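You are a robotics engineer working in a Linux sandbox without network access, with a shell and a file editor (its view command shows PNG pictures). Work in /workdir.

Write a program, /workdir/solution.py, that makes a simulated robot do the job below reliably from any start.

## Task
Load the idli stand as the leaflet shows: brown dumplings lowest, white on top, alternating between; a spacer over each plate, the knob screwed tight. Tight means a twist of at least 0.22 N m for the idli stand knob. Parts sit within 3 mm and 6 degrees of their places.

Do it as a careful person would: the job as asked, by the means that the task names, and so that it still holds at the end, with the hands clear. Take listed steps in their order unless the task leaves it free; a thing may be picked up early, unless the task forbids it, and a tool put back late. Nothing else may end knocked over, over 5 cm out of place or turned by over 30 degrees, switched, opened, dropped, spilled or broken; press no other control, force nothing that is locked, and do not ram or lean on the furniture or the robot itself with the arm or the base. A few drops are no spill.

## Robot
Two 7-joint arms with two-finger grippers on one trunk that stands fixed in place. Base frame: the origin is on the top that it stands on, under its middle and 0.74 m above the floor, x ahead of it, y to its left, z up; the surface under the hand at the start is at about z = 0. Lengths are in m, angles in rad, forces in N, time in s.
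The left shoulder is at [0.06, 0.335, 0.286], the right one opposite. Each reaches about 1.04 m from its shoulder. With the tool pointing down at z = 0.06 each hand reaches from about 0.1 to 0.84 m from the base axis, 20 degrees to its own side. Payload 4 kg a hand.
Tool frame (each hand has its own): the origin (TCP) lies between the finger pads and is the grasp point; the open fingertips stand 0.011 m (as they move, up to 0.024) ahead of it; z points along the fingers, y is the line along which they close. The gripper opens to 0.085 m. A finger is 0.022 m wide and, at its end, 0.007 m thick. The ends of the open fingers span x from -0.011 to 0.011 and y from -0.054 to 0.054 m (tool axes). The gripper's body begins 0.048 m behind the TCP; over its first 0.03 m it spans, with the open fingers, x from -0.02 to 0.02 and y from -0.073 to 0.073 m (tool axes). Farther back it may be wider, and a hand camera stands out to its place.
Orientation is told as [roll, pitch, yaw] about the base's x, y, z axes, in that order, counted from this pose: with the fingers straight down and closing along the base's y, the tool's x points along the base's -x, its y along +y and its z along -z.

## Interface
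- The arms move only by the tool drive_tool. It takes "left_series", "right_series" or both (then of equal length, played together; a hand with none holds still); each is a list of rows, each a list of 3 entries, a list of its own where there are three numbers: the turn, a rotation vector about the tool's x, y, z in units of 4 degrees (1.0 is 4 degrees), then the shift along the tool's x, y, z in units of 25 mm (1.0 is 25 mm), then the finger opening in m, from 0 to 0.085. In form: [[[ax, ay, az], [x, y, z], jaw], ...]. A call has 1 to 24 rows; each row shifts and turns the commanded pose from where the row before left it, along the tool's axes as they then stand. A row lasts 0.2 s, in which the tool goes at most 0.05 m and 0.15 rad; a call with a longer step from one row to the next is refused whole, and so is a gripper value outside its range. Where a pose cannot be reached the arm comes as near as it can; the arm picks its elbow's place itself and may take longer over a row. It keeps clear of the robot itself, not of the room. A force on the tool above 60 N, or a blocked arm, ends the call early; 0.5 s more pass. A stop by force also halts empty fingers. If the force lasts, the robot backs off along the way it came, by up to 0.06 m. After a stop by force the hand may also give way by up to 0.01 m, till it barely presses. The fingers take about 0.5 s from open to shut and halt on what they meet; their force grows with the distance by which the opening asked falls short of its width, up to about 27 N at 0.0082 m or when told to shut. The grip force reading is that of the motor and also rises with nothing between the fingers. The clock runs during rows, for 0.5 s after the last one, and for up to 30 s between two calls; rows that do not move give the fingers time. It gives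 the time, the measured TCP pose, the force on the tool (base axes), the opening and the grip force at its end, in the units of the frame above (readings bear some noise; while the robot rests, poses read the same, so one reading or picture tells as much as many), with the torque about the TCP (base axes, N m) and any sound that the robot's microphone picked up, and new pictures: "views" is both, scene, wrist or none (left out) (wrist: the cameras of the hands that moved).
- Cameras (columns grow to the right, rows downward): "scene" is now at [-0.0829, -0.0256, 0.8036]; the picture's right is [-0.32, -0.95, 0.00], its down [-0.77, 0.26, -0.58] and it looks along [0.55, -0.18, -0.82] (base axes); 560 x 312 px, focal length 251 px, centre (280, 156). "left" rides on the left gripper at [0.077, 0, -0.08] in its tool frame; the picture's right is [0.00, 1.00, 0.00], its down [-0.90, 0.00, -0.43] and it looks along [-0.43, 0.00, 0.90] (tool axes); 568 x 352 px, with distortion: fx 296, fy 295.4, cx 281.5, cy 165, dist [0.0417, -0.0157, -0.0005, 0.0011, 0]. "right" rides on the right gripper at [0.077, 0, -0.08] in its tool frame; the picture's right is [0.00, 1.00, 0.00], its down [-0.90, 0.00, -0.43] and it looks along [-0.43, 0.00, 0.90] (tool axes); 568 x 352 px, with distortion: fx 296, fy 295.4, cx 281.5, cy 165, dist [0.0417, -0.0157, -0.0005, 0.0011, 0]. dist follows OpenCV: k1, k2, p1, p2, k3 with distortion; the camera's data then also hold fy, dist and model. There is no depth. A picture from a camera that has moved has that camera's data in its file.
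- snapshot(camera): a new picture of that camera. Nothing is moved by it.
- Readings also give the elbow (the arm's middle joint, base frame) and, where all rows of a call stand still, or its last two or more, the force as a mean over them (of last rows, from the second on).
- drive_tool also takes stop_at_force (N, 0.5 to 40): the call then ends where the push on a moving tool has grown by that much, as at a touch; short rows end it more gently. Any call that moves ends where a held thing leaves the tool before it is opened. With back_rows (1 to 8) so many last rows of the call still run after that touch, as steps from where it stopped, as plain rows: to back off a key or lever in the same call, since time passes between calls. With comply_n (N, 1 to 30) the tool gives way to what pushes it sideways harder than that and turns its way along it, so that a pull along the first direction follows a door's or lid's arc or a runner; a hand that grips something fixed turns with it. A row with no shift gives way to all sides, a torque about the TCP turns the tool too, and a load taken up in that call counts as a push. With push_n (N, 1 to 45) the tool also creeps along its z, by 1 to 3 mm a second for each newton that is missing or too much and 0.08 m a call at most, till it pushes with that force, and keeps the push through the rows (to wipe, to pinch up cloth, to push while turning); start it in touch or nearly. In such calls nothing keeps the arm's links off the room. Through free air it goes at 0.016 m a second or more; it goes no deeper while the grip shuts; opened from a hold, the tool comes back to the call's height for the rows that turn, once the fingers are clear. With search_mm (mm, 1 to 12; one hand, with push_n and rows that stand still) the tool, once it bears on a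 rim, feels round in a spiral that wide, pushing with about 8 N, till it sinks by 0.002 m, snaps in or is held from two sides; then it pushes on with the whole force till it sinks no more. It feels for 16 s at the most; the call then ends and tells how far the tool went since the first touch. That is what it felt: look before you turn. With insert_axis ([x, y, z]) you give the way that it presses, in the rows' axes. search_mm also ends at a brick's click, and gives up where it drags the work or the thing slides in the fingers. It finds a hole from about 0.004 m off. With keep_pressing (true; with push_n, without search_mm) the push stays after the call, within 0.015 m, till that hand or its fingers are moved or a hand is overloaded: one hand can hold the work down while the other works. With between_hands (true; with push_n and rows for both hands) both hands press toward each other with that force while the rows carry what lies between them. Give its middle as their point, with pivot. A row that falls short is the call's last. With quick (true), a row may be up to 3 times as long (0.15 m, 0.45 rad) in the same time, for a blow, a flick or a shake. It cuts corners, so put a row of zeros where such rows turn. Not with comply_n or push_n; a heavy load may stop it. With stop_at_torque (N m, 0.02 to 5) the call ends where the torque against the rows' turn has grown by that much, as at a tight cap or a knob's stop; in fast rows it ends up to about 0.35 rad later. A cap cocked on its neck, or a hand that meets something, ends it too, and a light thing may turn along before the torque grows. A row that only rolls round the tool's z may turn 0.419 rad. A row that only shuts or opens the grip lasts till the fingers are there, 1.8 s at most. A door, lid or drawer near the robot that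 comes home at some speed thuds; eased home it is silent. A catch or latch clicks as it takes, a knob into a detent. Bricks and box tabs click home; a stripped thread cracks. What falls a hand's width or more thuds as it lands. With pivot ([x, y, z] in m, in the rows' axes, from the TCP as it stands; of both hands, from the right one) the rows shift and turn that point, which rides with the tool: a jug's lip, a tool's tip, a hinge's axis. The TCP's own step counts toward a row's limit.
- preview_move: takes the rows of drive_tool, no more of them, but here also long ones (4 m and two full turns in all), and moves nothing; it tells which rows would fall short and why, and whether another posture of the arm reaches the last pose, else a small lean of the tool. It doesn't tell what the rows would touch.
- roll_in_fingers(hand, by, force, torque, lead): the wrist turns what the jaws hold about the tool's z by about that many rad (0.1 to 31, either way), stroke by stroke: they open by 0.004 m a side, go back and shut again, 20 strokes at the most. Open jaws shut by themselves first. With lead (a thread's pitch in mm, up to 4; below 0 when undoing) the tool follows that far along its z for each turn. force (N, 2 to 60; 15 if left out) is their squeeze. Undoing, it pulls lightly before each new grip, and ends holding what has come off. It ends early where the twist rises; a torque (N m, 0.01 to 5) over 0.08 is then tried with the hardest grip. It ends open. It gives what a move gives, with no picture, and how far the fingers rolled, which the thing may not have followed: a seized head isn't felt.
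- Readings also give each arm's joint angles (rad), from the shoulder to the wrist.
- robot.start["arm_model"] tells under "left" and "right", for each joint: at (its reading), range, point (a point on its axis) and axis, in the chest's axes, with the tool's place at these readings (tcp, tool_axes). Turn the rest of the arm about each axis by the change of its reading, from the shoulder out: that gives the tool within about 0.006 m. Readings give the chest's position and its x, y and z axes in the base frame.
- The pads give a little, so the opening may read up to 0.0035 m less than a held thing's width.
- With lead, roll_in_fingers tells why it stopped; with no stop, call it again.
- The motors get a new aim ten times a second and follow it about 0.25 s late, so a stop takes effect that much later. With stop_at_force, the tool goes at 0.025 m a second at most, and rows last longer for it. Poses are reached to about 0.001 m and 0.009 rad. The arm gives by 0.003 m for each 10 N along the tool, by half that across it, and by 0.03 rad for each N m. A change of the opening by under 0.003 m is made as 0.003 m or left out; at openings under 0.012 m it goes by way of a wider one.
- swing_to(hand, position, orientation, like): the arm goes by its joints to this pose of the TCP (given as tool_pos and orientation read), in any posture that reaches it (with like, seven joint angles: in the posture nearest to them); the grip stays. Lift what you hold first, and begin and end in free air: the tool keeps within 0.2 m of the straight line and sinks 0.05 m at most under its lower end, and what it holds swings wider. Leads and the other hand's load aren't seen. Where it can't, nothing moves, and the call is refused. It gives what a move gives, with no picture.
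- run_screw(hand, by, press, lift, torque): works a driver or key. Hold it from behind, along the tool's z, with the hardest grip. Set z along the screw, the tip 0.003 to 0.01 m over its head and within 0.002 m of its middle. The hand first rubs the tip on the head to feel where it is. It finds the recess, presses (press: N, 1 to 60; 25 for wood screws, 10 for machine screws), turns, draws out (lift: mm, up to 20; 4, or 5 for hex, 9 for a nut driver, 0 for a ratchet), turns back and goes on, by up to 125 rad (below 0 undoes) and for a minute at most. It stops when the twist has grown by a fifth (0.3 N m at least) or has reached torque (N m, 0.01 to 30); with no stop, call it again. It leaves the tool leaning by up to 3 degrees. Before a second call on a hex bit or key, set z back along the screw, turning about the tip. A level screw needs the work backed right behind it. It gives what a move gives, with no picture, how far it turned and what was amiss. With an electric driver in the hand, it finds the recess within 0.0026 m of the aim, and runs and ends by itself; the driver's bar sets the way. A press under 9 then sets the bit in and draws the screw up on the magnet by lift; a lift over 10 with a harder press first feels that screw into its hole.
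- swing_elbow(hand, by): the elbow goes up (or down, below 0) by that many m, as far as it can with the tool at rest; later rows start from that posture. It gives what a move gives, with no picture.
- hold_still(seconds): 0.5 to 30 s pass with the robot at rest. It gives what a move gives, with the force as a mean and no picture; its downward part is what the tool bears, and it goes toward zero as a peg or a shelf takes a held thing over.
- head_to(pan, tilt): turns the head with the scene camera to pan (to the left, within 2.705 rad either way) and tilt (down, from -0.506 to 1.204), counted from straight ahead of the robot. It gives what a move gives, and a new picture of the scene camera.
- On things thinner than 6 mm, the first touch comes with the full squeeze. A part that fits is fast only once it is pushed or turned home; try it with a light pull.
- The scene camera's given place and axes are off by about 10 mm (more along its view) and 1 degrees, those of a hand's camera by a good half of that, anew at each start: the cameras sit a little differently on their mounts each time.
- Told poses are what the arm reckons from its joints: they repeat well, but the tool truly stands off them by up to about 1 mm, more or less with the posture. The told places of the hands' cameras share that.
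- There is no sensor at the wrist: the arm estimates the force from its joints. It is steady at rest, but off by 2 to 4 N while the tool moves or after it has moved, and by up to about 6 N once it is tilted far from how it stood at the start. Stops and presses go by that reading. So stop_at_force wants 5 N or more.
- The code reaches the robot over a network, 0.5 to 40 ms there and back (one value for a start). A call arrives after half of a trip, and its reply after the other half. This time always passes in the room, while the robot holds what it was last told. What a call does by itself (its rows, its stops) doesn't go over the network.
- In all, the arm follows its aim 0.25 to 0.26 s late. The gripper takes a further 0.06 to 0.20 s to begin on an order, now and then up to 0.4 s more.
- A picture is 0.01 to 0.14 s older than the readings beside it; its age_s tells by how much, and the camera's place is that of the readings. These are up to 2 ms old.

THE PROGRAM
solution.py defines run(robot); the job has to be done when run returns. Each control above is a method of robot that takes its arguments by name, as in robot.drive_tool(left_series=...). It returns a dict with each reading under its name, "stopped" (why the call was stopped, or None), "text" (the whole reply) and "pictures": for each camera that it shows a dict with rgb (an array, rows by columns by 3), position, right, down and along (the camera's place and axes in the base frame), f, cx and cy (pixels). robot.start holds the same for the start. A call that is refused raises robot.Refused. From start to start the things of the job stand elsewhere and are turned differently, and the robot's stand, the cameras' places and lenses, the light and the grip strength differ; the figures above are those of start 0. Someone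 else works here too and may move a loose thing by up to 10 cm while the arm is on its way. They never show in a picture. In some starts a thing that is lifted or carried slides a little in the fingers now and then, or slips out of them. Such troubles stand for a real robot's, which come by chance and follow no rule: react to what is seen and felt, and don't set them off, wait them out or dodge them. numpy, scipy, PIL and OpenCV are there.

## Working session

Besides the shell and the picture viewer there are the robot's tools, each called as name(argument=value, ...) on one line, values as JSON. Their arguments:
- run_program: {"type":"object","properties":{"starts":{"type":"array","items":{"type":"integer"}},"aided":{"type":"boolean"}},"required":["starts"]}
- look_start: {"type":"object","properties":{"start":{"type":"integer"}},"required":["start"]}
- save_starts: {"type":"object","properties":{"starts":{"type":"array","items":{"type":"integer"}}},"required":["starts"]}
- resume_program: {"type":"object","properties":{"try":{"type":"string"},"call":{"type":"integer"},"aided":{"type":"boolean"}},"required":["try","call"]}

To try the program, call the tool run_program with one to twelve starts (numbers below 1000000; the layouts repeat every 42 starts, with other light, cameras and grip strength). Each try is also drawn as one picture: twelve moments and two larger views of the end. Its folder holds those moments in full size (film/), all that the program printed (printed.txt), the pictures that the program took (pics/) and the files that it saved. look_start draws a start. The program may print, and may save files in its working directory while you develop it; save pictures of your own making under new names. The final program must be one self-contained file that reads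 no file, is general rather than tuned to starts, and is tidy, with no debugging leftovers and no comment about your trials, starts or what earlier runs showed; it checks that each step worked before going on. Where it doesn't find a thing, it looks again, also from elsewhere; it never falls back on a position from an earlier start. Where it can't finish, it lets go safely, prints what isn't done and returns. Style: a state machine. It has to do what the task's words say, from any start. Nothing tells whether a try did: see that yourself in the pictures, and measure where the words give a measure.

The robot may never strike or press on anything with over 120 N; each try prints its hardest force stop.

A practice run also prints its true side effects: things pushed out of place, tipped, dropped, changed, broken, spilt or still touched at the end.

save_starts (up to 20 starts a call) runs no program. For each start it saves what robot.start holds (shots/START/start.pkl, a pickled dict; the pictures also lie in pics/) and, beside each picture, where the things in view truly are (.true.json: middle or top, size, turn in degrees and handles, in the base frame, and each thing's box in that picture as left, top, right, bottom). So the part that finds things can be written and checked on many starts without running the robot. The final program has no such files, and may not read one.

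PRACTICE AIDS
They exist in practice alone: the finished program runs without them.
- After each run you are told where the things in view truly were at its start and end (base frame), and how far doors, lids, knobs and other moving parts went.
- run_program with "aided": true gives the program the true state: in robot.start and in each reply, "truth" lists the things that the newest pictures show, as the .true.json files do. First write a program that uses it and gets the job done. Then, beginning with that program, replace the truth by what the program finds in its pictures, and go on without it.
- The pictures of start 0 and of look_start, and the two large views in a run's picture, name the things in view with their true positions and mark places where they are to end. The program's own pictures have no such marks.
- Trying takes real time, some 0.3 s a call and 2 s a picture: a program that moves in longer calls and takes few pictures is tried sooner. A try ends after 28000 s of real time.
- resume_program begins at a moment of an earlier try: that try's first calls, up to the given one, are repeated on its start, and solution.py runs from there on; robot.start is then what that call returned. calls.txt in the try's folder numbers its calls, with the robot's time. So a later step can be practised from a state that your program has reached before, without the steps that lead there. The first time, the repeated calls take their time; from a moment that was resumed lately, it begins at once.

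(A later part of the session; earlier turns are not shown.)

```bash
cd /workdir; cat src/a_head.py; cat src/k_rig.py
```

```text
"""Loads the idli stand: three plates, a spacer and four dumplings on each, then the knob.

Layers, from the bottom up: geometry, arm model, obstacles, cameras and detectors, motion,
and the state machine (class Job) that works through the leaflet's steps.
Lengths are in metres and angles in radians, in the robot's base frame unless noted.
"""
from contextlib import suppress
from dataclasses import dataclass, field
from enum import Enum
from functools import cached_property
from itertools import chain, islice, product
from operator import attrgetter, itemgetter

import cv2
import numpy as np
from scipy import ndimage
from scipy.optimize import least_squares
from scipy.sparse.csgraph import dijkstra
from scipy.spatial.transform import Rotation

SIDES = ("left", "right")
UP = np.array([0.0, 0.0, 1.0])
DEG = np.pi / 180


# ---------------------------------------------------------------- geometry

def wrap(angle, period=2 * np.pi):
    return (angle + period / 2) % period - period / 2


def flat(heading):
    """Level unit vector(s) with the given heading."""
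    return np.stack([np.cos(heading), np.sin(heading), np.zeros_like(heading)], -1)


def at_height(point, z):
    return np.array([point[0], point[1], z], float)


def gap(a, b):
    """Level distance between two points."""
    return float(np.hypot(a[0] - b[0], a[1] - b[1]))


def bearing(start, end):
    return float(np.arctan2(end[1] - start[1], end[0] - start[0]))


def turn(axis, angle):
    """Rotation matrices about the x (0), y (1) or z (2) axis."""
    angle = np.asarray(angle, float)
    i, j = (axis + 1) % 3, (axis + 2) % 3
    out = np.zeros(angle.shape + (3, 3))
    out[..., axis, axis] = 1
    out[..., i, i] = out[..., j, j] = np.cos(angle)
    out[..., j, i] = np.sin(angle)
    out[..., i, j] = -np.sin(angle)
    return out


def rotation(vector):
    return Rotation.from_rotvec(vector).as_matrix()


def rotation_vector(matrix):
    return Rotation.from_matrix(matrix).as_rotvec()


def tool_axes(heading, lean):
    """Fingers down, leaned toward the heading; a positive lean puts the camera on top."""
    return turn(2, heading) @ turn(1, np.pi - np.asarray(lean)) @ turn(2, np.pi)


def ring(radius, z, count, phase=0.0):
    return radius * flat(phase + np.arange(count) * 2 * np.pi / count) + z * UP


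FINGERS_DOWN = np.diag([-1.0, 1.0, -1.0])


def axes_from_angles(angles):
    return Rotation.from_euler("xyz", angles).as_matrix() @ FINGERS_DOWN


def angles_from_axes(axes):
    return Rotation.from_matrix(axes @ FINGERS_DOWN).as_euler("xyz")


# ---------------------------------------------------------------- moving and looking

ARM_GIVE = 0.0006           # m by which the commanded pose leads the tool for each N of push
SOFT_HOLD = 0.45            # N of grip force that empty fingers at rest do not read
FIRM_HOLD = 1.2             # N of grip force that hold a dumpling however it lies
MOTOR_RUNS = 4.0            # N of grip force that moving fingers may read
STILL = (np.zeros(3), np.zeros(3))


class Trouble(Exception):
    """A step did not go as planned; the state machine looks again and tries anew."""


def finger_hulls(opening):
    """Corner points, in the tool frame, of convex pieces that cover the fingers in a picture."""
    tip, half = fingertip(opening), opening / 2
    pad = [(x, half + y, tip - z) for x in (-0.0115, 0.0115) for y in (-0.0005, 0.008) for z in (-0.0005, 0.04)]
    link = [(x, y, z) for x in (-0.015, 0.015) for y, z in (
        (half + 0.002, tip - 0.022), (half + 0.016, tip - 0.018), (0.075, -0.055), (half + 0.002, -0.06))]
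    return [np.array(piece) * (1, side, 1) for piece in (pad, link) for side in (-1, 1)]


class Hand:
    """One arm with its gripper and camera."""

    def __init__(self, rig, side):
        self.rig, self.side = rig, side
        self.arm = Arm(rig.robot.start, side)
        self.mount = None       # the correction of the camera's told pose, once measured
        self.load = None        # the part that it holds, in the tool frame
        self.opening = 0.085
        self.aim = self.pose

    def reading(self, name):
        return np.array(self.rig.state[f"{self.side}_{name}"], float)

    @property
    def pose(self):
        return self.reading("tool_pos"), axes_from_angles(self.reading("orientation"))

    @property
    def joints(self):
        return self.reading("joint angles")

    @property
    def width(self):
        return float(self.reading("width"))

    @property
    def bears(self):
        """The downward force on the tool."""
        return -self.reading("ft_force")[2]

    @property
    def held(self):
        """The part that it holds, in the base frame."""
        return self.load.carried_to(*self.pose)

    def feels_load(self):
        """Whether the fingers press on something."""
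        if self.load.kind in DUMPLINGS:
            return self.squeeze(self.opening)
        return self.width > 0.005 and self.reading("grasp_force") > 10

    def balls(self):
        return np.vstack([hand_balls(self.width)] + ([self.load.balls()] if self.load else []))

    def play(self, rows, **options):
        """Drives rows of (turn, shift) in tool axes; returns why they were stopped, or None."""
        series = [[np.divide(spin, 4 * DEG).tolist(), np.divide(shift, 0.025).tolist(), self.opening]
                  for spin, shift in rows]
        stopped = None
        while series and not stopped:
            stopped = self.rig.call("drive_tool", **{f"{self.side}_series": series[:24]}, **options)["stopped"]
            series = series[24:]
        if stopped and self.load and "left the tool" in stopped:
            self.aim = self.pose
            raise Trouble(f"the {self.load.kind.name} slipped")
        return stopped

    def move(self, position, axes=None, step=0.025, **options):
        """Goes straight to a pose. Returns why the move was stopped, or None."""
        start, start_axes = self.aim
        axes = start_axes if axes is None else axes
        spin = rotation_vector(start_axes.T @ axes)
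        count = max(1, int(np.ceil(max(np.linalg.norm(position - start) / step, np.linalg.norm(spin) / 0.1))))
        stopped = self.play([(spin / count, (position - start) / count @ start_axes @ rotation(spin * i / count))
                             for i in range(count)], **options)
        there = np.linalg.norm(self.pose[0] - position) < 0.004 and not stopped
        self.aim = (np.array(position), axes) if there else self.pose
        return stopped

    def rise(self, height, **options):
        return self.move(self.aim[0] + height * UP, **options)

    def reach(self, target, axes=None, point=np.zeros(3), within=0.0006, **options):
        """Brings a point of the tool frame to a target, and corrects what the readings show to be left."""
        axes = self.aim[1] if axes is None else axes
        stopped = self.move(target - axes @ point, axes, **options)
        for tolerance in (0.012, 0.006, 0.004):
            error = target - self.pose[0] - self.pose[1] @ point
            if stopped or np.linalg.norm(error) > tolerance:
                raise Trouble(f"the {self.side} hand did not get there ({stopped or 'it fell short'})")
            if np.abs(error).max() < within:
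                break
            stopped = self.move(self.aim[0] + 0.8 * error)

    def grip(self, opening):
        self.opening = float(opening)
        self.play([STILL] * 2)

    def squeeze(self, opening, least=SOFT_HOLD):
        """Closes on something soft and gives the fingers time to come to rest; whether they then feel it."""
        self.opening = opening
        forces = []
        for count in (8, 2, 2, 2, 2):
            forces = [] if self.play([STILL] * count) else forces + [self.reading("grasp_force")]
            if len(forces) > 1 and least < max(forces) and max(forces[-2:]) < MOTOR_RUNS:
                return True
        return len(forces) > 2 and min(forces) > least

    def close_in(self, openings, least):
        """Tries these openings on something soft, by steps that cannot crush it, till the fingers feel it."""
        for opening in openings:
            self.grip(0.041)
            self.grip(0.0375)
            if self.squeeze(opening, least):
                return True
        return False

    def roll(self, angle, step=0.4, **options):
        """Turns about the tool's z, with any push built up first. Returns whether a rising twist stopped it."""
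        count = int(np.ceil(abs(angle) / step))
        push = options.get("push_n", 0)
        still = [STILL] * (4 if push else 0)
        stopped = self.play(still + [(angle / count * UP, np.zeros(3)) for _ in range(count)], **options)
        position, axes = self.pose
        self.aim = (position if stopped else position + ARM_GIVE * push * axes[:, 2] if push else self.aim[0]), axes
        return bool(stopped) and "torque" in stopped

    def roll_left(self, direction):
        """How far the wrist can still roll that way (+1 or -1) about the tool's z."""
        ends = np.sort(self.arm.limits[6] * self.arm.sign[6] * direction)
        return ends[1] - 0.15 - self.joints[6] * self.arm.sign[6] * direction

    def press_down(self, force):
        self.play([STILL] * 4, push_n=force, insert_axis=(-UP @ self.pose[1]).tolist())
        self.aim = self.pose[0] - ARM_GIVE * force * UP, self.aim[1]

    def nudge_down(self, force):
        """Presses down for a moment, then eases off."""
        before = self.pose[0][2]
        self.press_down(force)
        if self.pose[0][2] < before - 0.003:
            self.aim = self.pose[0], self.aim[1]
        else:
            self.rise(ARM_GIVE * force)

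    def is_held_down(self, in_the_air):
        """Whether what the fingers hold resists a light pull; `in_the_air` is what the tool bears when it does not."""
        for _ in range(5):
            self.rise(0.003)
            if self.bears > in_the_air + 7:
                self.rise(-0.003)
                return True
        return False

    def swing(self, joints, splits=2):
        """Goes to a posture by the joints; in halves where the whole is refused."""
        position, axes = self.arm.forward(joints)[:2]
        try:
            reply = self.rig.call("swing_to", hand=self.side, position=position.tolist(),
                                  orientation=angles_from_axes(axes).tolist(), like=joints.tolist())
        except Trouble:
            if not splits:
                raise
            for stop in ((self.joints + joints) / 2, joints):
                self.swing(stop, splits - 1)
            return
        self.aim = position, axes
        if reply["stopped"] or np.linalg.norm(self.pose[0] - position) > 0.008:
            self.aim = self.pose
            raise Trouble(f"the {self.side} arm's swing was stopped ({reply['stopped']})")

    def look(self):
        view = self.close_up(self.rig.robot.snapshot(camera=self.side)["pictures"][self.side])
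        return self.rig.masked(view, self)

    def close_up(self, picture):
        """A picture of this hand's camera, in which only the fingers count as being in the way."""
        view, (position, axes) = View(picture, self.mount), self.pose
        for piece in finger_hulls(self.width):
            view.cover(position + piece @ axes.T)
        return view


class Rig:
    """The robot: its two hands, its head and its latest readings."""

    def __init__(self, robot):
        self.robot = robot
        self.state = robot.start
        self.hands = {side: Hand(self, side) for side in SIDES}

    def call(self, name, **arguments):
        try:
            self.state = getattr(self.robot, name)(**arguments)
        except self.robot.Refused as refusal:
            raise Trouble(f"{name} was refused ({refusal})") from None
        return self.state

    def masked(self, view, carrier=None):
        """Marks where the robot itself shows in a picture taken by a hand or by the head."""
        view.cover(np.vstack([ring(TRUNK_FOOT[2], z, 16) for z in (0, TRUNK_FOOT[3])]))
        view.cover(TRUNK_BRACKET.world([(*corner * TRUNK_BRACKET.size, z) for z in (TRUNK_FOOT[3], BRACKET_TOP)
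                                        for corner in np.array(list(product((-0.5, 0.5), repeat=2)))]))
        view.hide(np.array([(MAST_AT + MAST_SLOPE * z, 0, z, MAST_RADIUS) for z in np.arange(BRACKET_TOP, 0.7, 0.025)]))
        for hand in self.hands.values():
            view.hide(np.array([(*hand.arm.shoulder[:2], z, 0.05) for z in np.arange(0.02, 0.32, 0.04)]))
            if hand is not carrier:
                view.hide(hand.arm.balls(hand.joints, hand_balls(hand.width)))
        return view

    def look_from_head(self, pan, tilt):
        return self.masked(View(self.call("head_to", pan=pan, tilt=tilt)["pictures"]["scene"]))
```

```bash
cd /workdir; sed -n 1,450p src/m_job.py
```

```text
# ---------------------------------------------------------------- the job

@dataclass(frozen=True)
class Step:
    """One part of the leaflet's build."""
    kind: Kind
    tier: int
    well: int = 0

    def __str__(self):
        return "the knob" if self.kind is KNOB else f"{self.kind.name} of tier {self.tier + 1}"


FILLINGS = ((BROWN,) * 4, (BROWN, WHITE) * 2, (WHITE,) * 4)
RECIPE = [step for tier, filling in enumerate(FILLINGS) for step in (
    Step(PLATE, tier), Step(SPACER, tier), *(Step(kind, tier, well) for well, kind in enumerate(filling)))]
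RECIPE.append(Step(KNOB, len(FILLINGS)))

MOST_FUMBLES, MOST_TRIES, MOST_TROUBLES, MOST_TRANSFERS, MOST_REDONE = 3, 12, 60, 25, 4
SNUG = (0.0018, 0.0026)                     # how far off its well's middle a dumpling may be: at first, after setbacks
STILL_SNUG = (0.0020, 0.0023, 0.0026)       # the same at a review, by the mean of one, two and three views
TIGHT_TWIST, PROOF_TURN = 0.35, 0.6         # N m that stop a stroke on the knob; rad in which that has to happen again
STAND_PRESS = (15, 22)                      # N on the knob, as the grip allows, so that the stand does not turn along
NEAR_SHIFTS = np.vstack([ring(radius, 0, 16) for radius in (0.02, 0.03, 0.04, 0.046)])     # of the stand
FAR_SHIFTS = np.vstack([ring(radius, 0, 16) for radius in (0.07, 0.10, 0.13, 0.16)])

State = Enum("State", "SURVEY SEARCH LOCATE INSPECT CALIBRATE CHOOSE AIM PICK CARRY THREAD FILL SCREW TIGHTEN "
                      "CHECK REVIEW RECOVER PUT_BACK SET_DOWN FINISH GIVE_UP END")


class Job:
    """The state machine. Each state is the method of that name, and returns the next state."""

    def __init__(self, robot):
        self.rig = Rig(robot)
        self.world = World({side: hand.arm for side, hand in self.rig.hands.items()})
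        self.hand = self.rig.hands["right"]     # the hand at work; the other one is parked
        self.plan = None                        # the transfer under way
        self.cut_off = []                       # (side, joints) of postures to which no way was found
        self.placed = {}                        # step of the recipe: the part that has been seen in its place
        self.review_due = False                 # whether the top plate's dumplings may have been disturbed
        self.redone = 0                         # steps that a review has taken back
        self.tries = 0                          # setbacks at the present step
        self.fumbles = 0                        # setbacks with the part that is in the hand
        self.troubles = 0
        self.transfers = 0                      # parts that were moved to other places than the stand
        self.hints = []                         # where missing parts were last known to be
        self.searches = 0                       # searches that did not find every part
        self.written_off = 0                    # parts that the last search did not find
        self.unsure = False                     # whether a part went to the stand and has not been checked
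        self.astray = False                     # whether the stand was missed at its place
        self.tight = False                      # whether the knob has borne the proof twist

    def run(self):
        state = State.SURVEY
        while state is not State.END:
            try:
                state = getattr(self, state.name.lower())()
            except Trouble as trouble:
                print(f"{state.name}: {trouble}")
                self.tries += 1
                self.troubles += 1
                if state in (State.FINISH, State.GIVE_UP):
                    state = State.END
                elif self.tries > MOST_TRIES or self.troubles > MOST_TROUBLES:
                    state = State.GIVE_UP
                else:
                    state = State.RECOVER if self.world.tray else State.SURVEY

    # ------------------------------------------------------------ helpers

    @property
    def step(self):
        """The first step of the recipe that is not done, or None."""
        return next((step for step in RECIPE if step not in self.placed), None)

    def joints(self):
        return {side: hand.joints for side, hand in self.rig.hands.items()}

    def goal(self, step=None):
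        """Where the part of a step, or of the present one, belongs by the latest look at the stand."""
        step, top = step or self.step, self.world.top()
        seat = at_height(top.at, COLLAR_TOP + TIER * step.tier)
        if step.kind is PLATE:
            first = self.world.stack[0] if self.world.stack else top
            return Thing(PLATE, seat, turn(2, first.yaw + 45 * DEG * step.tier))
        if step.kind in DUMPLINGS:
            return Thing(step.kind, well_of(top, step.well))
        return Thing(step.kind, seat + HUB_TOP * UP * (step.kind is SPACER))

    def snug(self):
        return np.interp(self.tries, (0, 3), SNUG)

    def building(self):
        """Whether the transfer under way goes onto the stand, rather than to a spot on the table."""
        return self.world.on_stand(self.plan.goal)

    def follow(self, hand, goal, obstacles):
        """Swings a hand to a posture; False if there is no free way."""
        if travel_cost(hand.joints, goal) < 0.02:
            return True
        upright = hand.pose[1].T @ UP if hand.load else None
        stops = route(hand.arm, obstacles, hand.joints, goal, hand.balls(), upright)
        for joints in stops or []:
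            hand.swing(joints)
        return stops is not None

    def park(self, hand):
        other, rest = self.rig.hands[opposite(hand.side)], self.world.parked[hand.side]
        if travel_cost(hand.joints, rest) > 0.3 and not self.follow(
                hand, rest, self.world.obstacles((other.side, other.joints))):
            raise Trouble(f"no free way to park the {hand.side} arm")

    def try_travel(self, side, joints):
        """Makes this the hand at work and takes it to a posture; False if there is no free way."""
        self.park(self.rig.hands[opposite(side)])
        self.hand = self.rig.hands[side]
        return self.follow(self.hand, joints, self.world.around(side))

    def travel(self, side, joints):
        if not self.try_travel(side, joints):
            raise Trouble(f"no free way for the {side} arm")

    def reluctance(self, side):
        """A cost for changing to the other hand; a higher one if its camera has yet to be measured."""
        if side == self.hand.side:
            return 0.0
        return 1.5 if self.rig.hands[side].mount is None and self.hand.mount is not None else 0.5

    def tour(self, side, choices):
        """Pictures from some of these postures, each as unlike the earlier ones as can be."""
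        choices = np.reshape(choices, (-1, 7))
        positions, axes = self.world.arms[side].forward(choices)[:2]
        traits = np.c_[axes[:, :, 0], 2 * axes[:, :, 2], 6 * positions]
        novelty = np.full(len(choices), 3.0)
        for _ in range(min(len(choices), 10)):
            best = np.argmax(novelty - 0.12 * travel_cost(choices, self.rig.hands[side].joints))
            novelty = np.minimum(novelty, np.linalg.norm(traits - traits[best], axis=1))
            if self.try_travel(side, choices[best]):
                yield self.hand.look()

    def look_at(self, point, distance, sides=SIDES, leans=(20, 40, 60), part=None):
        """A picture of a point, by the hand that gets one most easily; None if neither does.

        With `part`, nothing may stand between the camera and that part.
        """
        options = []
        for side in sides:
            now = self.rig.hands[side].joints
            rated = [(cost + 0.3 * travel_cost(joints, now) + self.reluctance(side), side, joints)
                     for cost, joints in self.world.viewpoints(side, point, distance, leans)
                     if part is None or self.world.in_sight(side, joints, part)]
            options += sorted(rated, key=itemgetter(0))[:12:4]
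        for _, side, joints in sorted(options, key=itemgetter(0)):
            if self.try_travel(side, joints):
                return self.hand.look()
        return None

    def aim_anew(self, goal):
        """Gives the held part another goal; False if the hand has no good way down to it."""
        world, hand, plan = self.world, self.hand, self.plan
        headings = HEADINGS
        if world.keyed(goal):
            headings = plan.pick_heading + goal.yaw - plan.part.yaw + np.arange(4) * 90 * DEG
        rated = world.approaches(hand.side, goal, plan.place_lean, headings, world.around(hand.side))
        costs = finite(rated.cost + 0.3 * travel_cost(rated.joints, hand.joints)).ravel()
        if costs.min() < 7:
            plan.goal, plan.place_joints = goal, rated.joints.reshape(-1, 7)[costs.argmin()]
        return costs.min() < 7

    def observe(self, view):
        before = list(self.world.loose)
        self.world.observe(view)
        self.hints += [part.at for part in before if part not in self.world.loose]

    def forget(self, part):
        """Strikes a part off the list, so that it is looked for anew."""
        if part in self.world.loose:
            self.world.loose.remove(part)
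        self.world.fallen |= part.upset or bool(self.world.plate_under(part))
        self.hints.append(part.at)

    def missing(self):
        return sum(max(self.world.lacking(kind), 0) for kind in SUPPLY) + (self.world.stand is None)

    # ------------------------------------------------------------ getting to know the table

    def survey(self):
        """Finds the table, the leaflet and the tray, and gets both arms out of the way."""
        world = self.world
        views = [self.rig.masked(View(self.rig.robot.snapshot(camera="scene")["pictures"]["scene"]))]
        for hand in self.rig.hands.values():
            hand.move(at_height(hand.pose[0], 0.45), step=0.04)
        views += [self.rig.look_from_head(pan, 0.95) for pan in (-0.7, 0.7, 0.0)]
        world.table, world.leaflet = find_leaflet(views, find_table(views))
        world.choose_parking()
        tray = find_tray(views, world.table.centre, 0.7, 0.006)
        view = self.look_at(world.leaflet.world((0, -LEAFLET_DEPTH / 2, 0)), 0.42)
        if view:
            rough, world.leaflet = world.leaflet, refine_leaflet([view], world.leaflet)
            world.table = Patch(world.table.centre + world.leaflet.centre - rough.centre,
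                                world.leaflet.heading, TABLE_SIZE)
        self.look_at_tray(tray.centre)
        return State.SEARCH

    def look_at_tray(self, around):
        view = self.look_at(around, 0.40)
        if view is None:
            raise Trouble("neither hand can look at the tray")
        self.world.tray = find_tray([view], around, 0.24, 0.002)
        self.observe(view)

    def search(self):
        """Looks over the table, closer and from elsewhere each round, until no part is missing."""
        world, hints = self.world, []
        if world.lacking(BROWN) + world.lacking(WHITE) > 0 and any(world.tray.inset(hint) > 0 for hint in self.hints):
            self.look_at_tray(world.tray.centre)
        for hint in reversed(self.hints):
            if len(hints) < 3 and all(gap(hint, other) > 0.08 for other in hints):
                hints.append(at_height(hint, 0))
        looks = [(hint, distance, None) for distance in (0.30, 0.40) for hint in hints]
        if world.fallen and world.stack:    # under the rim of the plates
            looks += [(point, 0.25, Thing(SPACER, point))
                      for point in world.stand.at + ring(PLATE.radius - 0.004, 0, 4, self.searches)]
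        aside = 0.06 * min(self.searches, 1) * flat(2.4 * self.searches)
        for distance, columns, rows in ((0.40, (0, -0.3, 0.3), (0.08, -0.18)),
                                        (0.32, (-0.12, 0.12, -0.36, 0.36, -0.56, 0.56), (0.14, -0.08, -0.3))):
            looks += [(world.table.world((x, y, 0)) + aside, distance, None) for x in columns for y in rows]
        for point, distance, part in looks:
            if not self.missing():
                break
            view = self.look_at(point, distance, part=part)
            if view:
                self.observe(view)
        self.hints, self.written_off = [], self.missing()
        self.searches += self.written_off > 0
        if world.stand is None or not self.candidates():
            world.fallen, world.mirages = world.stand is not None, []
            raise Trouble(f"nothing found for {self.step}" if world.stand else "the stand is not found")
        return State.CHOOSE

    def locate(self):
        """Looks for the stand round its last place. A bare stand that is not there is searched for anew."""
        world = self.world
        aside = 0.06 * min(self.tries // 2, 1) * flat(2.4 * self.tries)
        for distance, leans in ((0.42, (20, 40, 60)), (0.34, (20, 40, 60)), (0.48, (0, 20))):
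            view = self.look_at(world.top().at + aside, distance, leans=leans)
            if view and world.follow_stand(view):
                self.astray = False
                return State.CHOOSE
        if world.mounted() == [world.stand]:
            self.hints.append(world.stand.at)
            world.stand, self.astray = None, False
        raise Trouble("the stand is not found")

    def inspect(self):
        """Looks at a part that has fallen from three sides, to learn how it lies."""
        world = self.world
        guess = next(part for part in world.loose if part.doubt)
        first = next(filter(None, (self.look_at(guess.middle, distance, part=part)
                                   for part in (guess, None) for distance in (0.17, 0.28))), None)
        side, part = self.hand.side, None
        if first:
            choices = [joints for cost, joints in world.viewpoints(side, guess.middle, 0.20, (-25, -15, 60))
                       if cost < 7 and world.in_sight(side, joints, guess)]
            part = attitude([first, *islice(self.tour(side, choices), 2)], guess)
        world.loose.remove(guess)
        if part is None:
            world.mirages.append(guess)
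            self.hints.append(guess.at)
        else:
            part.at[2] += world.floor(part) - part.bottom
            part.credit = 2
            world.loose.append(part)
        return State.CHOOSE

    def calibrate(self):
        """Measures how the camera sits on the hand, from several views of one plate."""
        world, side = self.world, self.plan.side
        offers = [(plate, [joints for distance in (0.19, 0.26, 0.37) for cost, joints in world.viewpoints(
            side, plate.middle, distance, (20, 42, 3)) if cost < 4])
            for plate in world.loose + [world.top()] if plate.kind is PLATE]
        offers = sorted((offer for offer in offers if len(offer[1]) >= 6),
                        key=lambda offer: len(offer[1]) / (3 if offer[0] in world.stack else 1), reverse=True)
        if not offers:
            raise Trouble(f"the {side} hand has no good view of a plate")
        plate, choices = offers[self.tries % len(offers)]
        views, sightings = [], []
        for view in self.tour(side, choices):
            guess = Thing(PLATE, plate.at, sightings[0].thing.axes) if sightings else plate
            sighting = find_near(view, guess, STACKED, lambda s: recognised(s) and len(s.holes) >= 6)
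            if sighting is None or gap(sighting.thing.at, plate.at) > 0.025:
                self.observe(view)
                if plate not in world.things():
                    raise Trouble("the plate to measure the camera by is not where it was")
            else:
                views.append(view)
                sightings.append(sighting)
            if len(views) == 7:
                break
        if len(views) < 4:
            raise Trouble("the plate's holes do not show well enough")
        first = sightings[0].thing
        level = Thing(PLATE, at_height(first.at, plate.at[2]), turn(2, first.yaw))
        mount, scatter = measure_mount(views, sightings, level)
        if scatter > 1.6:
            raise Trouble("the pictures of the plate disagree")
        self.hand.mount = mount
        self.look_at_tray(world.tray.centre)
        return State.CHOOSE

    # ------------------------------------------------------------ deciding

    def candidates(self):
        """The loose parts that would do for the present step: any that lie on a plate, or else all."""
        world = self.world
        parts = [part for part in world.loose if part.kind is self.step.kind]
        strays = list(filter(world.on_stand, parts)) or list(filter(world.plate_under, parts))
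        return sorted(strays or parts, key=lambda part: gap(part.at, self.goal().at))

    def workable(self, options):
        """The first of these transfers for which there is a free way; later ones after setbacks."""
        world, unlike = self.world, []
        for option in sorted(options, key=lambda option: option.cost + self.reluctance(option.side)):
            if all(option.side != other.side or travel_cost(option.pick_joints, other.pick_joints)
                   + travel_cost(option.place_joints, other.place_joints) > 0.8 for other in unlike):
                unlike.append(option)
        unlike = [option for option in unlike if option.cost < unlike[0].cost + 4]
        skip = self.tries // 2 % max(len(unlike), 1)
        untried = (option for option in unlike[skip:] + unlike[:skip] if all(
            side != option.side or travel_cost(joints, option.pick_joints) > 0.4 for side, joints in self.cut_off))
        for option in islice(untried, 4):
            arm, part = world.arms[option.side], option.part
            position, axes = arm.forward(option.pick_joints)[:2]
            load = part.seen_from(position - world.hover(part), axes)
            now = self.rig.hands[option.side].joints
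            if not route(arm, world.around(option.side), now, option.pick_joints, hand_balls(0.085)):
                self.cut_off.append((option.side, option.pick_joints))
            elif part.kind is STAND or route(
                    arm, world.around(option.side, [part]), option.pick_joints, option.place_joints,
                    np.vstack([hand_balls(part.kind.width), load.balls()]), axes.T @ UP):
                return option
        return None

    def first_workable(self, offers):
        """A workable transfer out of the first few of these lists of transfers that are not empty."""
        return next(filter(None, map(self.workable, islice(filter(None, offers), 3))), None)

    def staging(self, part, goal=None):
        """A transfer that puts a part on a free spot, upright, and where it can be taken for a given goal."""
        world = self.world
        if part.upset:
            return self.workable(world.turnings(part, self.joints()))

        def leads_on(moved):
            onward = world.transfers(moved, goal, world.parked, [part])
            return bool(onward) and onward[0].cost < 5.5

        spots = (Thing(part.kind, point, turn(2, part.yaw))
                 for point in world.free_spots(part, (part.at + (goal or part).at) / 2, 25)
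                 if gap(point, part.at) > 0.05)
        return self.first_workable(world.transfers(part, moved, self.joints())
                                   for moved in spots if goal is None or leads_on(moved))

    def stand_shift(self, shifts, ease):
        """A transfer that lifts the stand by its rod, by the first of these shifts after which it can be built on."""
        world, stand, goal = self.world, self.world.stand, self.goal()
        points = (stand.at + shift for shift in shifts
                  if world.stand_can_go(shift) and world.can_build_at(stand.at + shift, ease)
                  and world.within_reach(Thing(goal.kind, goal.at + shift)))
        return self.first_workable(world.transfers(stand, Thing(STAND, point), self.joints(), world.stack)
                                   for point in points)

    def relocation(self):
        """A transfer that brings the stand into reach, by as short a way as will do."""
        return (self.stand_shift(NEAR_SHIFTS, 2.0) or self.stand_shift(NEAR_SHIFTS, 3.5)
                or self.stand_shift(FAR_SHIFTS, 2.0))

    def clearing(self, part):
        """A transfer that takes a neighbour away from a part that no hand can get at."""
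        world = self.world
        rims = {other: gap(other.middle, part.middle) - other.kind.radius for other in world.loose if other is not part}
        if not world.on_stand(part):
            rims[world.stand] = gap(world.stand.at, part.middle) - world.top().kind.radius
        for other in sorted((other for other in rims if rims[other] < 0.06), key=rims.get)[:3]:
            if other is world.stand:
                shifts = sorted(NEAR_SHIFTS, key=lambda shift: -gap(other.at + shift, part.middle))
                plan = self.stand_shift(shifts[:len(shifts) // 4], 4.0)
            else:
                plan = self.staging(other)
            if plan:
                part.doubt = bool(part.kind.rests)
                return plan
        return None

    def preparation(self):
        """A transfer that takes a small part away from the stand, before the plates make it hard to get at."""
        world = self.world
        for part in world.loose:
            if part.kind in (SPACER, KNOB) and not world.stays_in_reach(part):
                height = COLLAR_TOP + (len(FILLINGS) * TIER if part.kind is KNOB else HUB_TOP)
                plan = self.staging(part, Thing(part.kind, at_height(world.stand.at, height)))
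                if plan:
                    return plan
        return None

    def ways_ahead(self, parts, goal):
        """Transfers that lead on to the present step, in their order of choice; None for each that cannot be made."""
        world = self.world
        yield from (self.staging(part) for part in world.loose if part.upset)
        if not world.can_build_at(world.stand.at, 6.5 if world.stack else 4.0):
            yield self.relocation()
        if not world.stack:
            yield self.preparation()
        yield from (self.workable(world.transfers(part, goal, self.joints())) for part in parts)
        if world.within_reach(goal):
            yield from (self.staging(part, goal) for part in parts)
            yield from map(self.clearing, self.candidates())
        else:
            yield self.relocation()

    def choose(self):
        """Picks the next transfer: strays off the plates, toppled parts upright, then the recipe's step."""
        world, step = self.world, self.step
        if self.astray:
            return State.LOCATE
        if world.stand and any(part.doubt for part in world.loose):
            return State.INSPECT
        self.written_off = min(self.written_off, self.missing())
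        if step and (self.missing() > self.written_off or not world.stand or not self.candidates()):
            return State.SEARCH
        if self.review_due and (not step or step.kind in (PLATE, KNOB)) and not any(map(world.on_stand, world.loose)):
            return State.REVIEW
        if not step:
            return State.FINISH
        goal, parts = self.goal(), [part for part in self.candidates() if not part.upset]
        self.cut_off = []
        in_the_way = [part for part in world.loose if part not in parts and (
            world.on_stand(part) or goal.kind is PLATE and world.plate_under(part))]
        if not in_the_way and parts and goal.kind.rests and np.linalg.norm(parts[0].at - goal.at) < SNUG[0]:
            world.loose.remove(parts[0])
            return State.CHECK
        plans = map(self.staging, in_the_way) if in_the_way else self.ways_ahead(parts, goal)
        self.plan = next(filter(None, plans), None)
        if self.plan is None:
            for part in in_the_way or self.candidates():
                self.forget(part)
            raise Trouble(f"no way found to place {step}")
        if self.rig.hands[self.plan.side].mount is None:
```

```bash
cd /workdir; sed -n 450,894p src/m_job.py
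```

```text
        if self.rig.hands[self.plan.side].mount is None:
            return State.CALIBRATE
        return State.AIM if self.plan.goal.kind is PLATE and self.building() else State.PICK

    # ------------------------------------------------------------ one transfer

    def aim(self):
        """Finds the rod from where the plate will be held, as the plate will hide it."""
        self.travel(self.plan.side, self.plan.place_joints)
        self.expect_stand(self.hand.look())
        return State.PICK

    def expect_stand(self, view):
        """Follows the stand in a picture, which has to show it where the transfer under way leads."""
        self.astray = self.world.follow_stand(view) is None
        if self.astray or gap(self.goal().at, self.plan.goal.at) > 0.012:
            raise Trouble("the stand is not where it was")

    def sight_part(self, view, part):
        """A loose part as a picture from just above shows it, or None."""
        world = self.world
        if part is world.stand:
            return world.follow_stand(view) and part
        if part.upset:
            pointing = bearing((0, 0), part.axes[:, 2])
            return attitude([view], part, [(part.tilt, pointing + off * DEG) for off in (0, -7, 7)])
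        accept = (lambda sighting: in_place(sighting, part)) if world.on_stand(part) else confirmed
        sighting = find_near(view, part, STANDING, accept, [other for other in world.things() if other is not part])
        if sighting is None and part.kind is BROWN and world.fallen:
            return attitude([view], part, [(0.0, 0.0)])
        return sighting and sighting.thing

    def pick(self):
        """Looks at the part from above, takes it and lifts it."""
        world, plan = self.world, self.plan
        part, kind, planned = plan.part, plan.part.kind, plan.part.at.copy()
        self.travel(plan.side, plan.pick_joints)
        hand = self.hand
        view = hand.look()
        seen = self.sight_part(view, part)
        if seen is None:
            self.forget(part)
            self.observe(view)
            raise Trouble(f"the {kind.name} is not where it was")
        part.at, part.axes, part.credit = seen.at, seen.axes, 2
        if gap(part.at, planned) > 0.012 and not world.plate_under(part) and not world.on_stand(part):
            part.at[2] += world.ground(part.middle) - part.bottom
            part.doubt = world.fallen and bool(kind.rests)
        self.observe(view)
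        free = world.approaches(plan.side, part, plan.pick_lean, np.array([plan.pick_heading]),
                                world.around(plan.side, world.mounted() if kind is STAND else [part]))
        if gap(part.at, planned) > 0.012 or not np.isfinite(free.cost).any():
            raise Trouble(f"the way down to the {kind.name} has to be planned anew")
        grip = world.grip(part, plan.pick_heading, plan.pick_lean)
        hand.opening = kind.clear
        hand.move(grip + world.hover(part), tool_axes(plan.pick_heading, plan.pick_lean))
        hand.reach(grip + PLUMB_WAY * UP)
        hand.reach(grip, step=0.008, stop_at_force=7)
        self.take_hold(hand, kind, part.upset, part.upset and plan.place_lean == plan.pick_lean)
        hand.load = part.seen_from(*hand.pose)
        hand.load.at[1] -= hand.load.middle[1]
        self.fumbles = 0
        if part in world.loose:
            world.loose.remove(part)
        if kind is STAND:
            hand.rise(0.01)
            return State.SET_DOWN
        self.withdraw(part)
        return State.CARRY

    def withdraw(self, part):
        """Goes up from the grip on a part, with it or without."""
        grip, hover = self.hand.aim[0], self.world.hover(part)
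        for offset in [PLUMB_WAY * UP, hover] if hover[:2].any() else [hover]:
            self.hand.move(grip + offset, step=0.015)

    @staticmethod
    def take_hold(hand, kind, toppled=False, askew=False):
        """Shuts the fingers on a part. The light hold on an upright dumpling may not be felt; a picture will tell."""
        if kind not in DUMPLINGS:
            hand.grip(0.0)
            held = abs(hand.width - kind.width) < (0.011 if askew else 0.004)
        elif toppled:
            held = hand.close_in((0.034, 0.033, 0.032, 0.031, 0.030, 0.029), FIRM_HOLD)
        else:
            held = hand.close_in((0.034, 0.034, 0.033), SOFT_HOLD)
        if not held and (toppled or kind not in DUMPLINGS):
            raise Trouble(f"the fingers did not shut on the {kind.name}")

    def check_load(self, view):
        """Measures how the part sits in the fingers; False if it is not seen there."""
        hand, kind = self.hand, self.hand.load.kind
        if kind not in DUMPLINGS and abs(hand.width - kind.width) > 0.004:
            return False
        hand.load.at[1] -= hand.load.middle[1]      # the fingers centre what they hold
        along = turn(2, bearing((0, 0), hand.pose[1][:, 1]))
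        shifts = {PLATE: (0.003, 0.003), SPACER: (0.002, 0), KNOB: (0.0007, 0.004)}.get(kind, (0.001, 0.002))
        ways = freedom((0.0005, *shifts), (0.05, 0.02, 0.02) if kind is PLATE else (), along)
        top_face = ring(SPACER.radius, SPACER.height, 72) if kind is SPACER and not hand.held.upset else None
        fits = [fit(hand.close_up(view.picture), hand.held, ways, reach, top_face) for reach in (0.003, 0.008)]
        near, far = (sighting.support if in_fingers(sighting) else 0.0 for sighting in fits)
        sighting, support = (fits[1], far) if not near or far > near + 0.12 else (fits[0], near)
        if not support or kind in DUMPLINGS and support < 0.8 and not hand.feels_load():
            return False
        hand.load = sighting.thing.seen_from(*hand.pose)
        return True

    def peek(self):
        """Looks past the held part, whether the stand is still where it was."""
        world, hand, top = self.world, self.hand, self.world.top()
        leans = self.plan.place_lean / DEG - np.array([15, 30] if hand.load.kind is PLATE else [0, 15])
        options = [(cost + 0.3 * travel_cost(joints, hand.joints) + 0.6 * travel_cost(joints, self.plan.place_joints),
                    joints) for sight in PAST_LOAD for distance in (0.33, 0.40)
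                   for cost, joints in world.viewpoints(hand.side, top.middle, distance, leans, sight, hand.balls())]
        for _ in range(2):
            if not options:
                break
            best = min(options, key=itemgetter(0))[1]
            options = [option for option in options if travel_cost(option[1], best) > 0.5]
            if self.try_travel(hand.side, best):
                view = hand.look()
                view.cover(hand.held.place(1.05 * hand.held.skin(24)))
                self.astray = world.follow_stand(view, slack=0.009) is None
                if not self.astray:
                    break
        if self.astray:
            raise Trouble("the stand is not where it was")

    def carry(self):
        """Brings the part over its place, and looks at both."""
        hand, kind = self.hand, self.hand.load.kind
        if kind is STAND:
            return State.SET_DOWN
        if self.plan.part.upset and not hand.feels_load():
            raise Trouble(f"the {kind.name} slipped")
        if self.building() and (kind is PLATE or self.astray):
            self.peek()
        if self.building() and gap(self.goal().at, self.plan.goal.at) > 0.008 and not self.aim_anew(self.goal()):
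            return State.PUT_BACK
        self.travel(hand.side, self.plan.place_joints)
        if self.plan.goal.doubt:
            return State.SET_DOWN
        self.unsure = self.building()
        if kind is KNOB and self.building():
            hand.roll(np.pi - hand.roll_left(-1))
        view = hand.look()
        if not self.check_load(view):
            raise Trouble(f"the {kind.name} does not sit in the fingers as it did")
        if not self.building():
            return State.SET_DOWN
        if kind is not PLATE:
            view.cover(hand.held.place(1.1 * hand.held.skin(24)))
            self.expect_stand(view)
        return State.SCREW if kind is KNOB else State.FILL if kind in DUMPLINGS else State.THREAD

    def present(self, goal, z, **options):
        """Holds the part level over a goal, with its base at height z."""
        hand, part = self.hand, self.hand.held
        axes = Rotation.align_vectors([UP], [part.axes[:, 2]])[0].as_matrix() @ hand.pose[1]
        if self.world.keyed(goal):
            axes = turn(2, wrap(goal.yaw - hand.load.carried_to(np.zeros(3), axes).yaw, 90 * DEG)) @ axes
        hand.reach(at_height(goal.at, z), axes, hand.load.at, **options)

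    def headroom(self, goal):
        """How far the hand may go down, over a goal, till the held part or the fingers are just short of a touch."""
        hand = self.hand
        position, axes = hand.pose
        fingers = position[2] - finger_drop(goal.kind, np.arccos(min(-axes[2, 2], 1)))
        return min(hand.held.bottom - goal.at[2] - 0.002, fingers - self.world.deck(goal))

    def let_go(self, opening):
        """Opens the fingers and goes up from the part."""
        hand, part = self.hand, self.hand.held
        hand.load = None
        hand.grip(opening)
        self.withdraw(part)
        hand.grip(0.085)

    def feel_for_rod(self, goal):
        """Dabs the held part down, each time where the rod is likeliest, until it passes the rod's shoulder."""
        hand = self.hand
        offsets = level_grid((0, 0), 0.004, 0.00025)
        chance = 1 / (1 + (np.linalg.norm(offsets, axis=-1) / 0.0015) ** 2) ** 2
        for _ in range(24):
            best = offsets.reshape(-1, 3)[ndimage.gaussian_filter(chance, 1.5, mode="constant").argmax()]
            self.present(Thing(goal.kind, goal.at + best, goal.axes), ROD_TOP + 0.005)
            hand.rise(-0.032, step=0.005, stop_at_force=5)
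            miss = np.linalg.norm(offsets - at_height(hand.held.at - goal.at, 0), axis=-1)
            if hand.held.at[2] > (ROD_TOP + ROD_SHOULDER) / 2:
                chance *= 1 - 0.9 * np.exp(-(miss / 0.0012) ** 4)
            else:
                chance *= (1 - 0.85 * np.exp(-(miss / 0.0006) ** 4)) * (0.05 + np.exp(-(miss / 0.0018) ** 4))
                if hand.held.at[2] > ROD_SHOULDER - 0.007:
                    hand.nudge_down(8)
                if hand.held.at[2] < ROD_SHOULDER - 0.007:
                    return
            hand.rise(ROD_TOP + 0.005 - hand.held.at[2])
        raise Trouble(f"the {goal.kind.name} does not find the rod")

    def thread(self):
        """Lowers a plate or a spacer down the rod until it rests."""
        hand, goal = self.hand, self.goal()
        self.feel_for_rod(goal)
        for _ in range(5):
            hand.rise(goal.at[2] - 0.006 - hand.held.at[2], step=0.006, stop_at_force=6)
            stuck_at = hand.held.at[2]
            if stuck_at < goal.at[2] + 0.003:
                break
            hand.nudge_down(10)
            if hand.held.at[2] > stuck_at - 0.003:
                if stuck_at < goal.at[2] + 0.009:
                    break
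                hand.rise(0.004)
        else:
            raise Trouble(f"the {goal.kind.name} does not go down the rod")
        self.let_go(goal.kind.clear)
        return State.CHECK

    def fill(self):
        """Puts a dumpling into its well, after a close look at the plate."""
        hand, goal, top = self.hand, self.goal(), self.world.top()
        self.present(goal, goal.at[2] + 0.025)
        view = hand.look()
        view.cover(hand.held.place(1.1 * hand.held.skin(24)))
        cover_rod(view, self.world.stand)
        sighting = fit(view, top, STACKED, 0.003)
        if sighting and len(sighting.holes) >= 3:
            well = well_of(sighting.thing, self.step.well)
            if gap(well, goal.at) < 0.004:
                goal.at[:2] = well[:2]
        self.present(goal, hand.held.at[2] - self.headroom(goal), step=0.006, within=0.0005)
        self.let_go(0.044)
        return State.CHECK

    def screw(self):
        """Sets the knob on the rod and gives it the first turn, after which it has to bear a light pull.

        A second look, half a turn from the first one, evens out the camera's error.
        """
        hand, first = self.hand, self.goal().at
        hand.roll(-hand.roll_left(-1))
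        view = hand.look()
        view.cover(hand.held.place(1.1 * hand.held.skin(24)))
        self.expect_stand(view)
        middle = (first + self.goal().at) / 2
        if gap(first, middle) > 0.004:
            raise Trouble("the stand is not where it was")
        self.present(Thing(KNOB, middle), ROD_TOP + 0.006, within=0.0004)
        in_the_air = hand.bears
        hand.rise(-0.014, step=0.003, stop_at_force=6)
        hand.press_down(6)
        hand.roll(hand.roll_left(1), step=0.3, push_n=6)
        if not hand.is_held_down(in_the_air):
            self.fumbles = MOST_FUMBLES     # a knob that is cocked in the fingers has to be taken anew
            raise Trouble("the knob did not catch the thread")
        hand.load = None
        return State.TIGHTEN

    def tighten(self):
        """Runs the knob down, slowly so as not to jolt the dumplings, till three strokes in a row meet its stop."""
        seat = self.goal().at + 0.004 * UP + grip_offset(KNOB, 0.0, 0.0)
        if np.linalg.norm(self.hand.pose[0] - seat) > 0.02:
            self.travel(self.plan.side, self.plan.place_joints)
            self.expect_stand(self.hand.look())
            self.hand.reach(seat + 0.035 * UP)
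        hand, stops = self.hand, 0
        for _ in range(30):
            hand.move(hand.pose[0])
            hand.grip(KNOB.clear)
            if not stops or hand.roll_left(1) < PROOF_TURN:
                hand.roll(-hand.roll_left(-1))
            hand.reach(seat, tool_axes(bearing((0, 0), hand.pose[1][:, 0]), 0.0), within=0.001)
            self.take_hold(hand, KNOB)
            hand.press_down(float(np.clip(0.6 * hand.reading("grasp_force"), *STAND_PRESS)))
            stroke = PROOF_TURN if stops else hand.roll_left(1)
            stops = stops + 1 if hand.roll(stroke, step=0.1, stop_at_torque=TIGHT_TWIST) else 0
            if stops == 3:
                break
        else:
            raise Trouble("the knob does not get tight")
        self.tight = True
        hand.move(hand.pose[0])
        hand.grip(KNOB.clear)
        hand.rise(0.07)
        hand.grip(0.085)
        return State.CHECK

    def sight_goal(self, view):
        """The present step's part at its place in a picture, or None."""
        world, kind = self.world, self.step.kind
        if kind is PLATE:
            return world.follow_stand(view, self.goal())
        if world.follow_stand(view) is None:
            return None
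        if kind in DUMPLINGS:
            cover_rod(view, world.stand)
        goal = self.goal()
        if kind is KNOB and not self.tight:
            goal.at[2] += 0.004
        sighting = fit(view, goal, STANDING if kind in DUMPLINGS else STACKED, 0.006)
        return sighting if in_place(sighting, goal) else None

    def check(self):
        """Looks whether the present step's part sits in its place; from elsewhere too, if it does not show."""
        world, kind = self.world, self.step.kind
        fresh, self.unsure = self.unsure, False
        views = chain([self.hand.look()] if fresh else [],
                      (self.look_at(self.goal().at, distance, [self.hand.side], leans)
                       for distance, leans in ((0.22, (20, 40)), (0.28, (0, 40)), (0.40, (20, 40, 60)))))
        for view in filter(None, views):
            sighting = self.sight_goal(view)
            if sighting:
                break
        else:
            self.hints.append(world.stand.at)
            world.fallen = True
            raise Trouble(f"{self.step} is not seen in its place")
        if kind is KNOB and not self.tight:
            self.unsure = True
            return State.TIGHTEN
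        part, goal = sighting.thing, self.goal()
        if kind in DUMPLINGS and fresh and (world.fallen or self.fumbles) and pleats(view, part) < 0.3:
            world.loose.append(Thing(kind, part.at, doubt=True))
            return State.CHOOSE
        if kind in DUMPLINGS and gap(part.at, goal.at) > self.snug() or world.keyed(goal) and (
                abs(wrap(part.yaw - goal.yaw, 90 * DEG)) > 3 * DEG):
            world.loose.append(Thing(kind, at_height(part.at, goal.at[2]), turn(2, part.yaw)))
            raise Trouble(f"{self.step} has to be set right")
        world.stack.append(Thing(kind, goal.at, turn(2, part.yaw)))
        self.placed[self.step] = world.stack[-1]
        self.tries, self.review_due = 0, self.redone < MOST_REDONE
        self.observe(view)
        return State.CHOOSE

    def review(self):
        """Looks whether the top plate's dumplings still sit well, and takes back the steps of those that do not."""
        world, side, top = self.world, self.hand.side, self.world.top()
        self.review_due = False
        offsets = {step: [] for step, part in self.placed.items()
                   if part.kind in DUMPLINGS and world.plate_under(part) is top}
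        choices = [joints for cost, joints in world.viewpoints(side, top.middle, 0.24, (20, 5, 35)) if cost < 7]
        views = filter(world.follow_stand, self.tour(side, choices))
        doubted = []
        for limit, view in zip(STILL_SNUG, views):
            cover_rod(view, world.stand)
            for part in world.stack:
                if part.kind in (SPACER, KNOB) and part.at[2] > top.at[2]:
                    view.cover(part.place(1.05 * part.skin(24)))
            for step, seen in offsets.items():
                goal = self.goal(step)
                sighting = fit(view, goal, STANDING, 0.006)
                if in_place(sighting, goal) and sighting.shown > 0.7:
                    seen.append((sighting.thing.at - goal.at)[:2])
            doubted = [step for step, seen in offsets.items() if not seen or np.hypot(*np.mean(seen, 0)) > limit]
            if not doubted:
                break
        for step in doubted:
            part = self.placed.pop(step)
            world.stack.remove(part)
            world.loose.append(Thing(part.kind, part.at, doubt=True))
        self.redone += len(doubted)
        if doubted:
            world.fallen = True
            raise Trouble(f"{doubted[0]} no longer sits well")
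        return State.CHOOSE

    # ------------------------------------------------------------ when it goes otherwise

    def recover(self):
        """Gets the hand clear, and finds out whether it still has its part."""
        world, hand = self.world, self.hand
        hand.aim = hand.pose
        self.fumbles += 1
        if not hand.load:
            hand.grip(max(hand.opening, hand.width + 0.012) if hand.width < 0.07 else 0.085)
        near = world.stand and gap(hand.pose[0], world.stand.at) < 0.15
        height = max((ROD_TOP + 0.07 if near else 0.12) - hand.pose[0][2], 0.01)
        if hand.rise(height, step=0.015, stop_at_force=10) and hand.load:
            self.let_go(hand.load.kind.clear)
        if hand.load and not self.check_load(hand.look()):
            self.fumbles += 1
            if not hand.feels_load():
                self.hints += [self.plan.part.at, hand.held.at]
                hand.load, world.fallen, self.review_due = None, True, self.redone < MOST_REDONE
        if hand.load:
            return State.CARRY if self.fumbles < MOST_FUMBLES else State.PUT_BACK
        hand.grip(0.085)
        return State.CHECK if self.unsure else State.CHOOSE

    def put_back(self):
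        """Takes a part that cannot go on to its goal to a free place, where it can be taken anew."""
        part = self.plan.part
        for point in self.world.free_spots(part, part.at, 30)[self.tries // 3:]:
            goal = Thing(part.kind, point, doubt=bool(part.kind.rests))
            if self.aim_anew(goal) and self.try_travel(self.hand.side, self.plan.place_joints):
                self.unsure = False
                return State.SET_DOWN
        raise Trouble(f"there is no place to put the {part.kind.name} down")

    def set_down(self):
        """Puts the held part on the table or on the tray."""
        world, hand, goal = self.world, self.hand, self.plan.goal
        if goal.doubt or goal.kind in DUMPLINGS:
            hand.reach(goal.at + 0.05 * UP, point=hand.load.middle, within=0.002)
            hand.rise(-self.headroom(goal), step=0.005, stop_at_force=6)
        else:
            above = 0.01 if goal.kind is STAND else 0.03
            self.present(goal, goal.at[2] + above)
            hand.rise(-above - 0.008, step=0.004, stop_at_force=5)
        self.let_go(goal.kind.clear)
        if goal.kind is STAND:
            world.shift_stand(world.stand.at, goal.at)
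        else:
            goal.credit = 2
            world.loose.append(goal)
        self.observe(hand.look())
        self.transfers += 1
        return State.CHOOSE if self.transfers < MOST_TRANSFERS else State.GIVE_UP

    def finish(self):
        self.park(self.hand)
        print("The idli stand is loaded and its knob is tight.")
        return State.END

    def give_up(self):
        """Sets down what is in the hand, gets clear and tells what is left."""
        print("Not done:", ", ".join(str(step) for step in RECIPE if step not in self.placed) or "the last look")
        hand = self.hand
        hand.aim = hand.pose
        with suppress(Trouble):
            if hand.load and hand.load.kind is not STAND:
                hand.rise(max(ROD_TOP + 0.01 - hand.held.bottom, 0.005), step=0.015, stop_at_force=10)
                self.put_back()
                self.set_down()
        with suppress(Trouble):
            if hand.load:
                hand.rise(-hand.held.bottom, step=0.006, stop_at_force=5)
        hand.load = None
        hand.grip(min(hand.width + 0.02, 0.085))
        hand.move(at_height(hand.pose[0], max(hand.pose[0][2], ROD_TOP + 0.09)))
        return State.END


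def run(robot):
    Job(robot).run()
```

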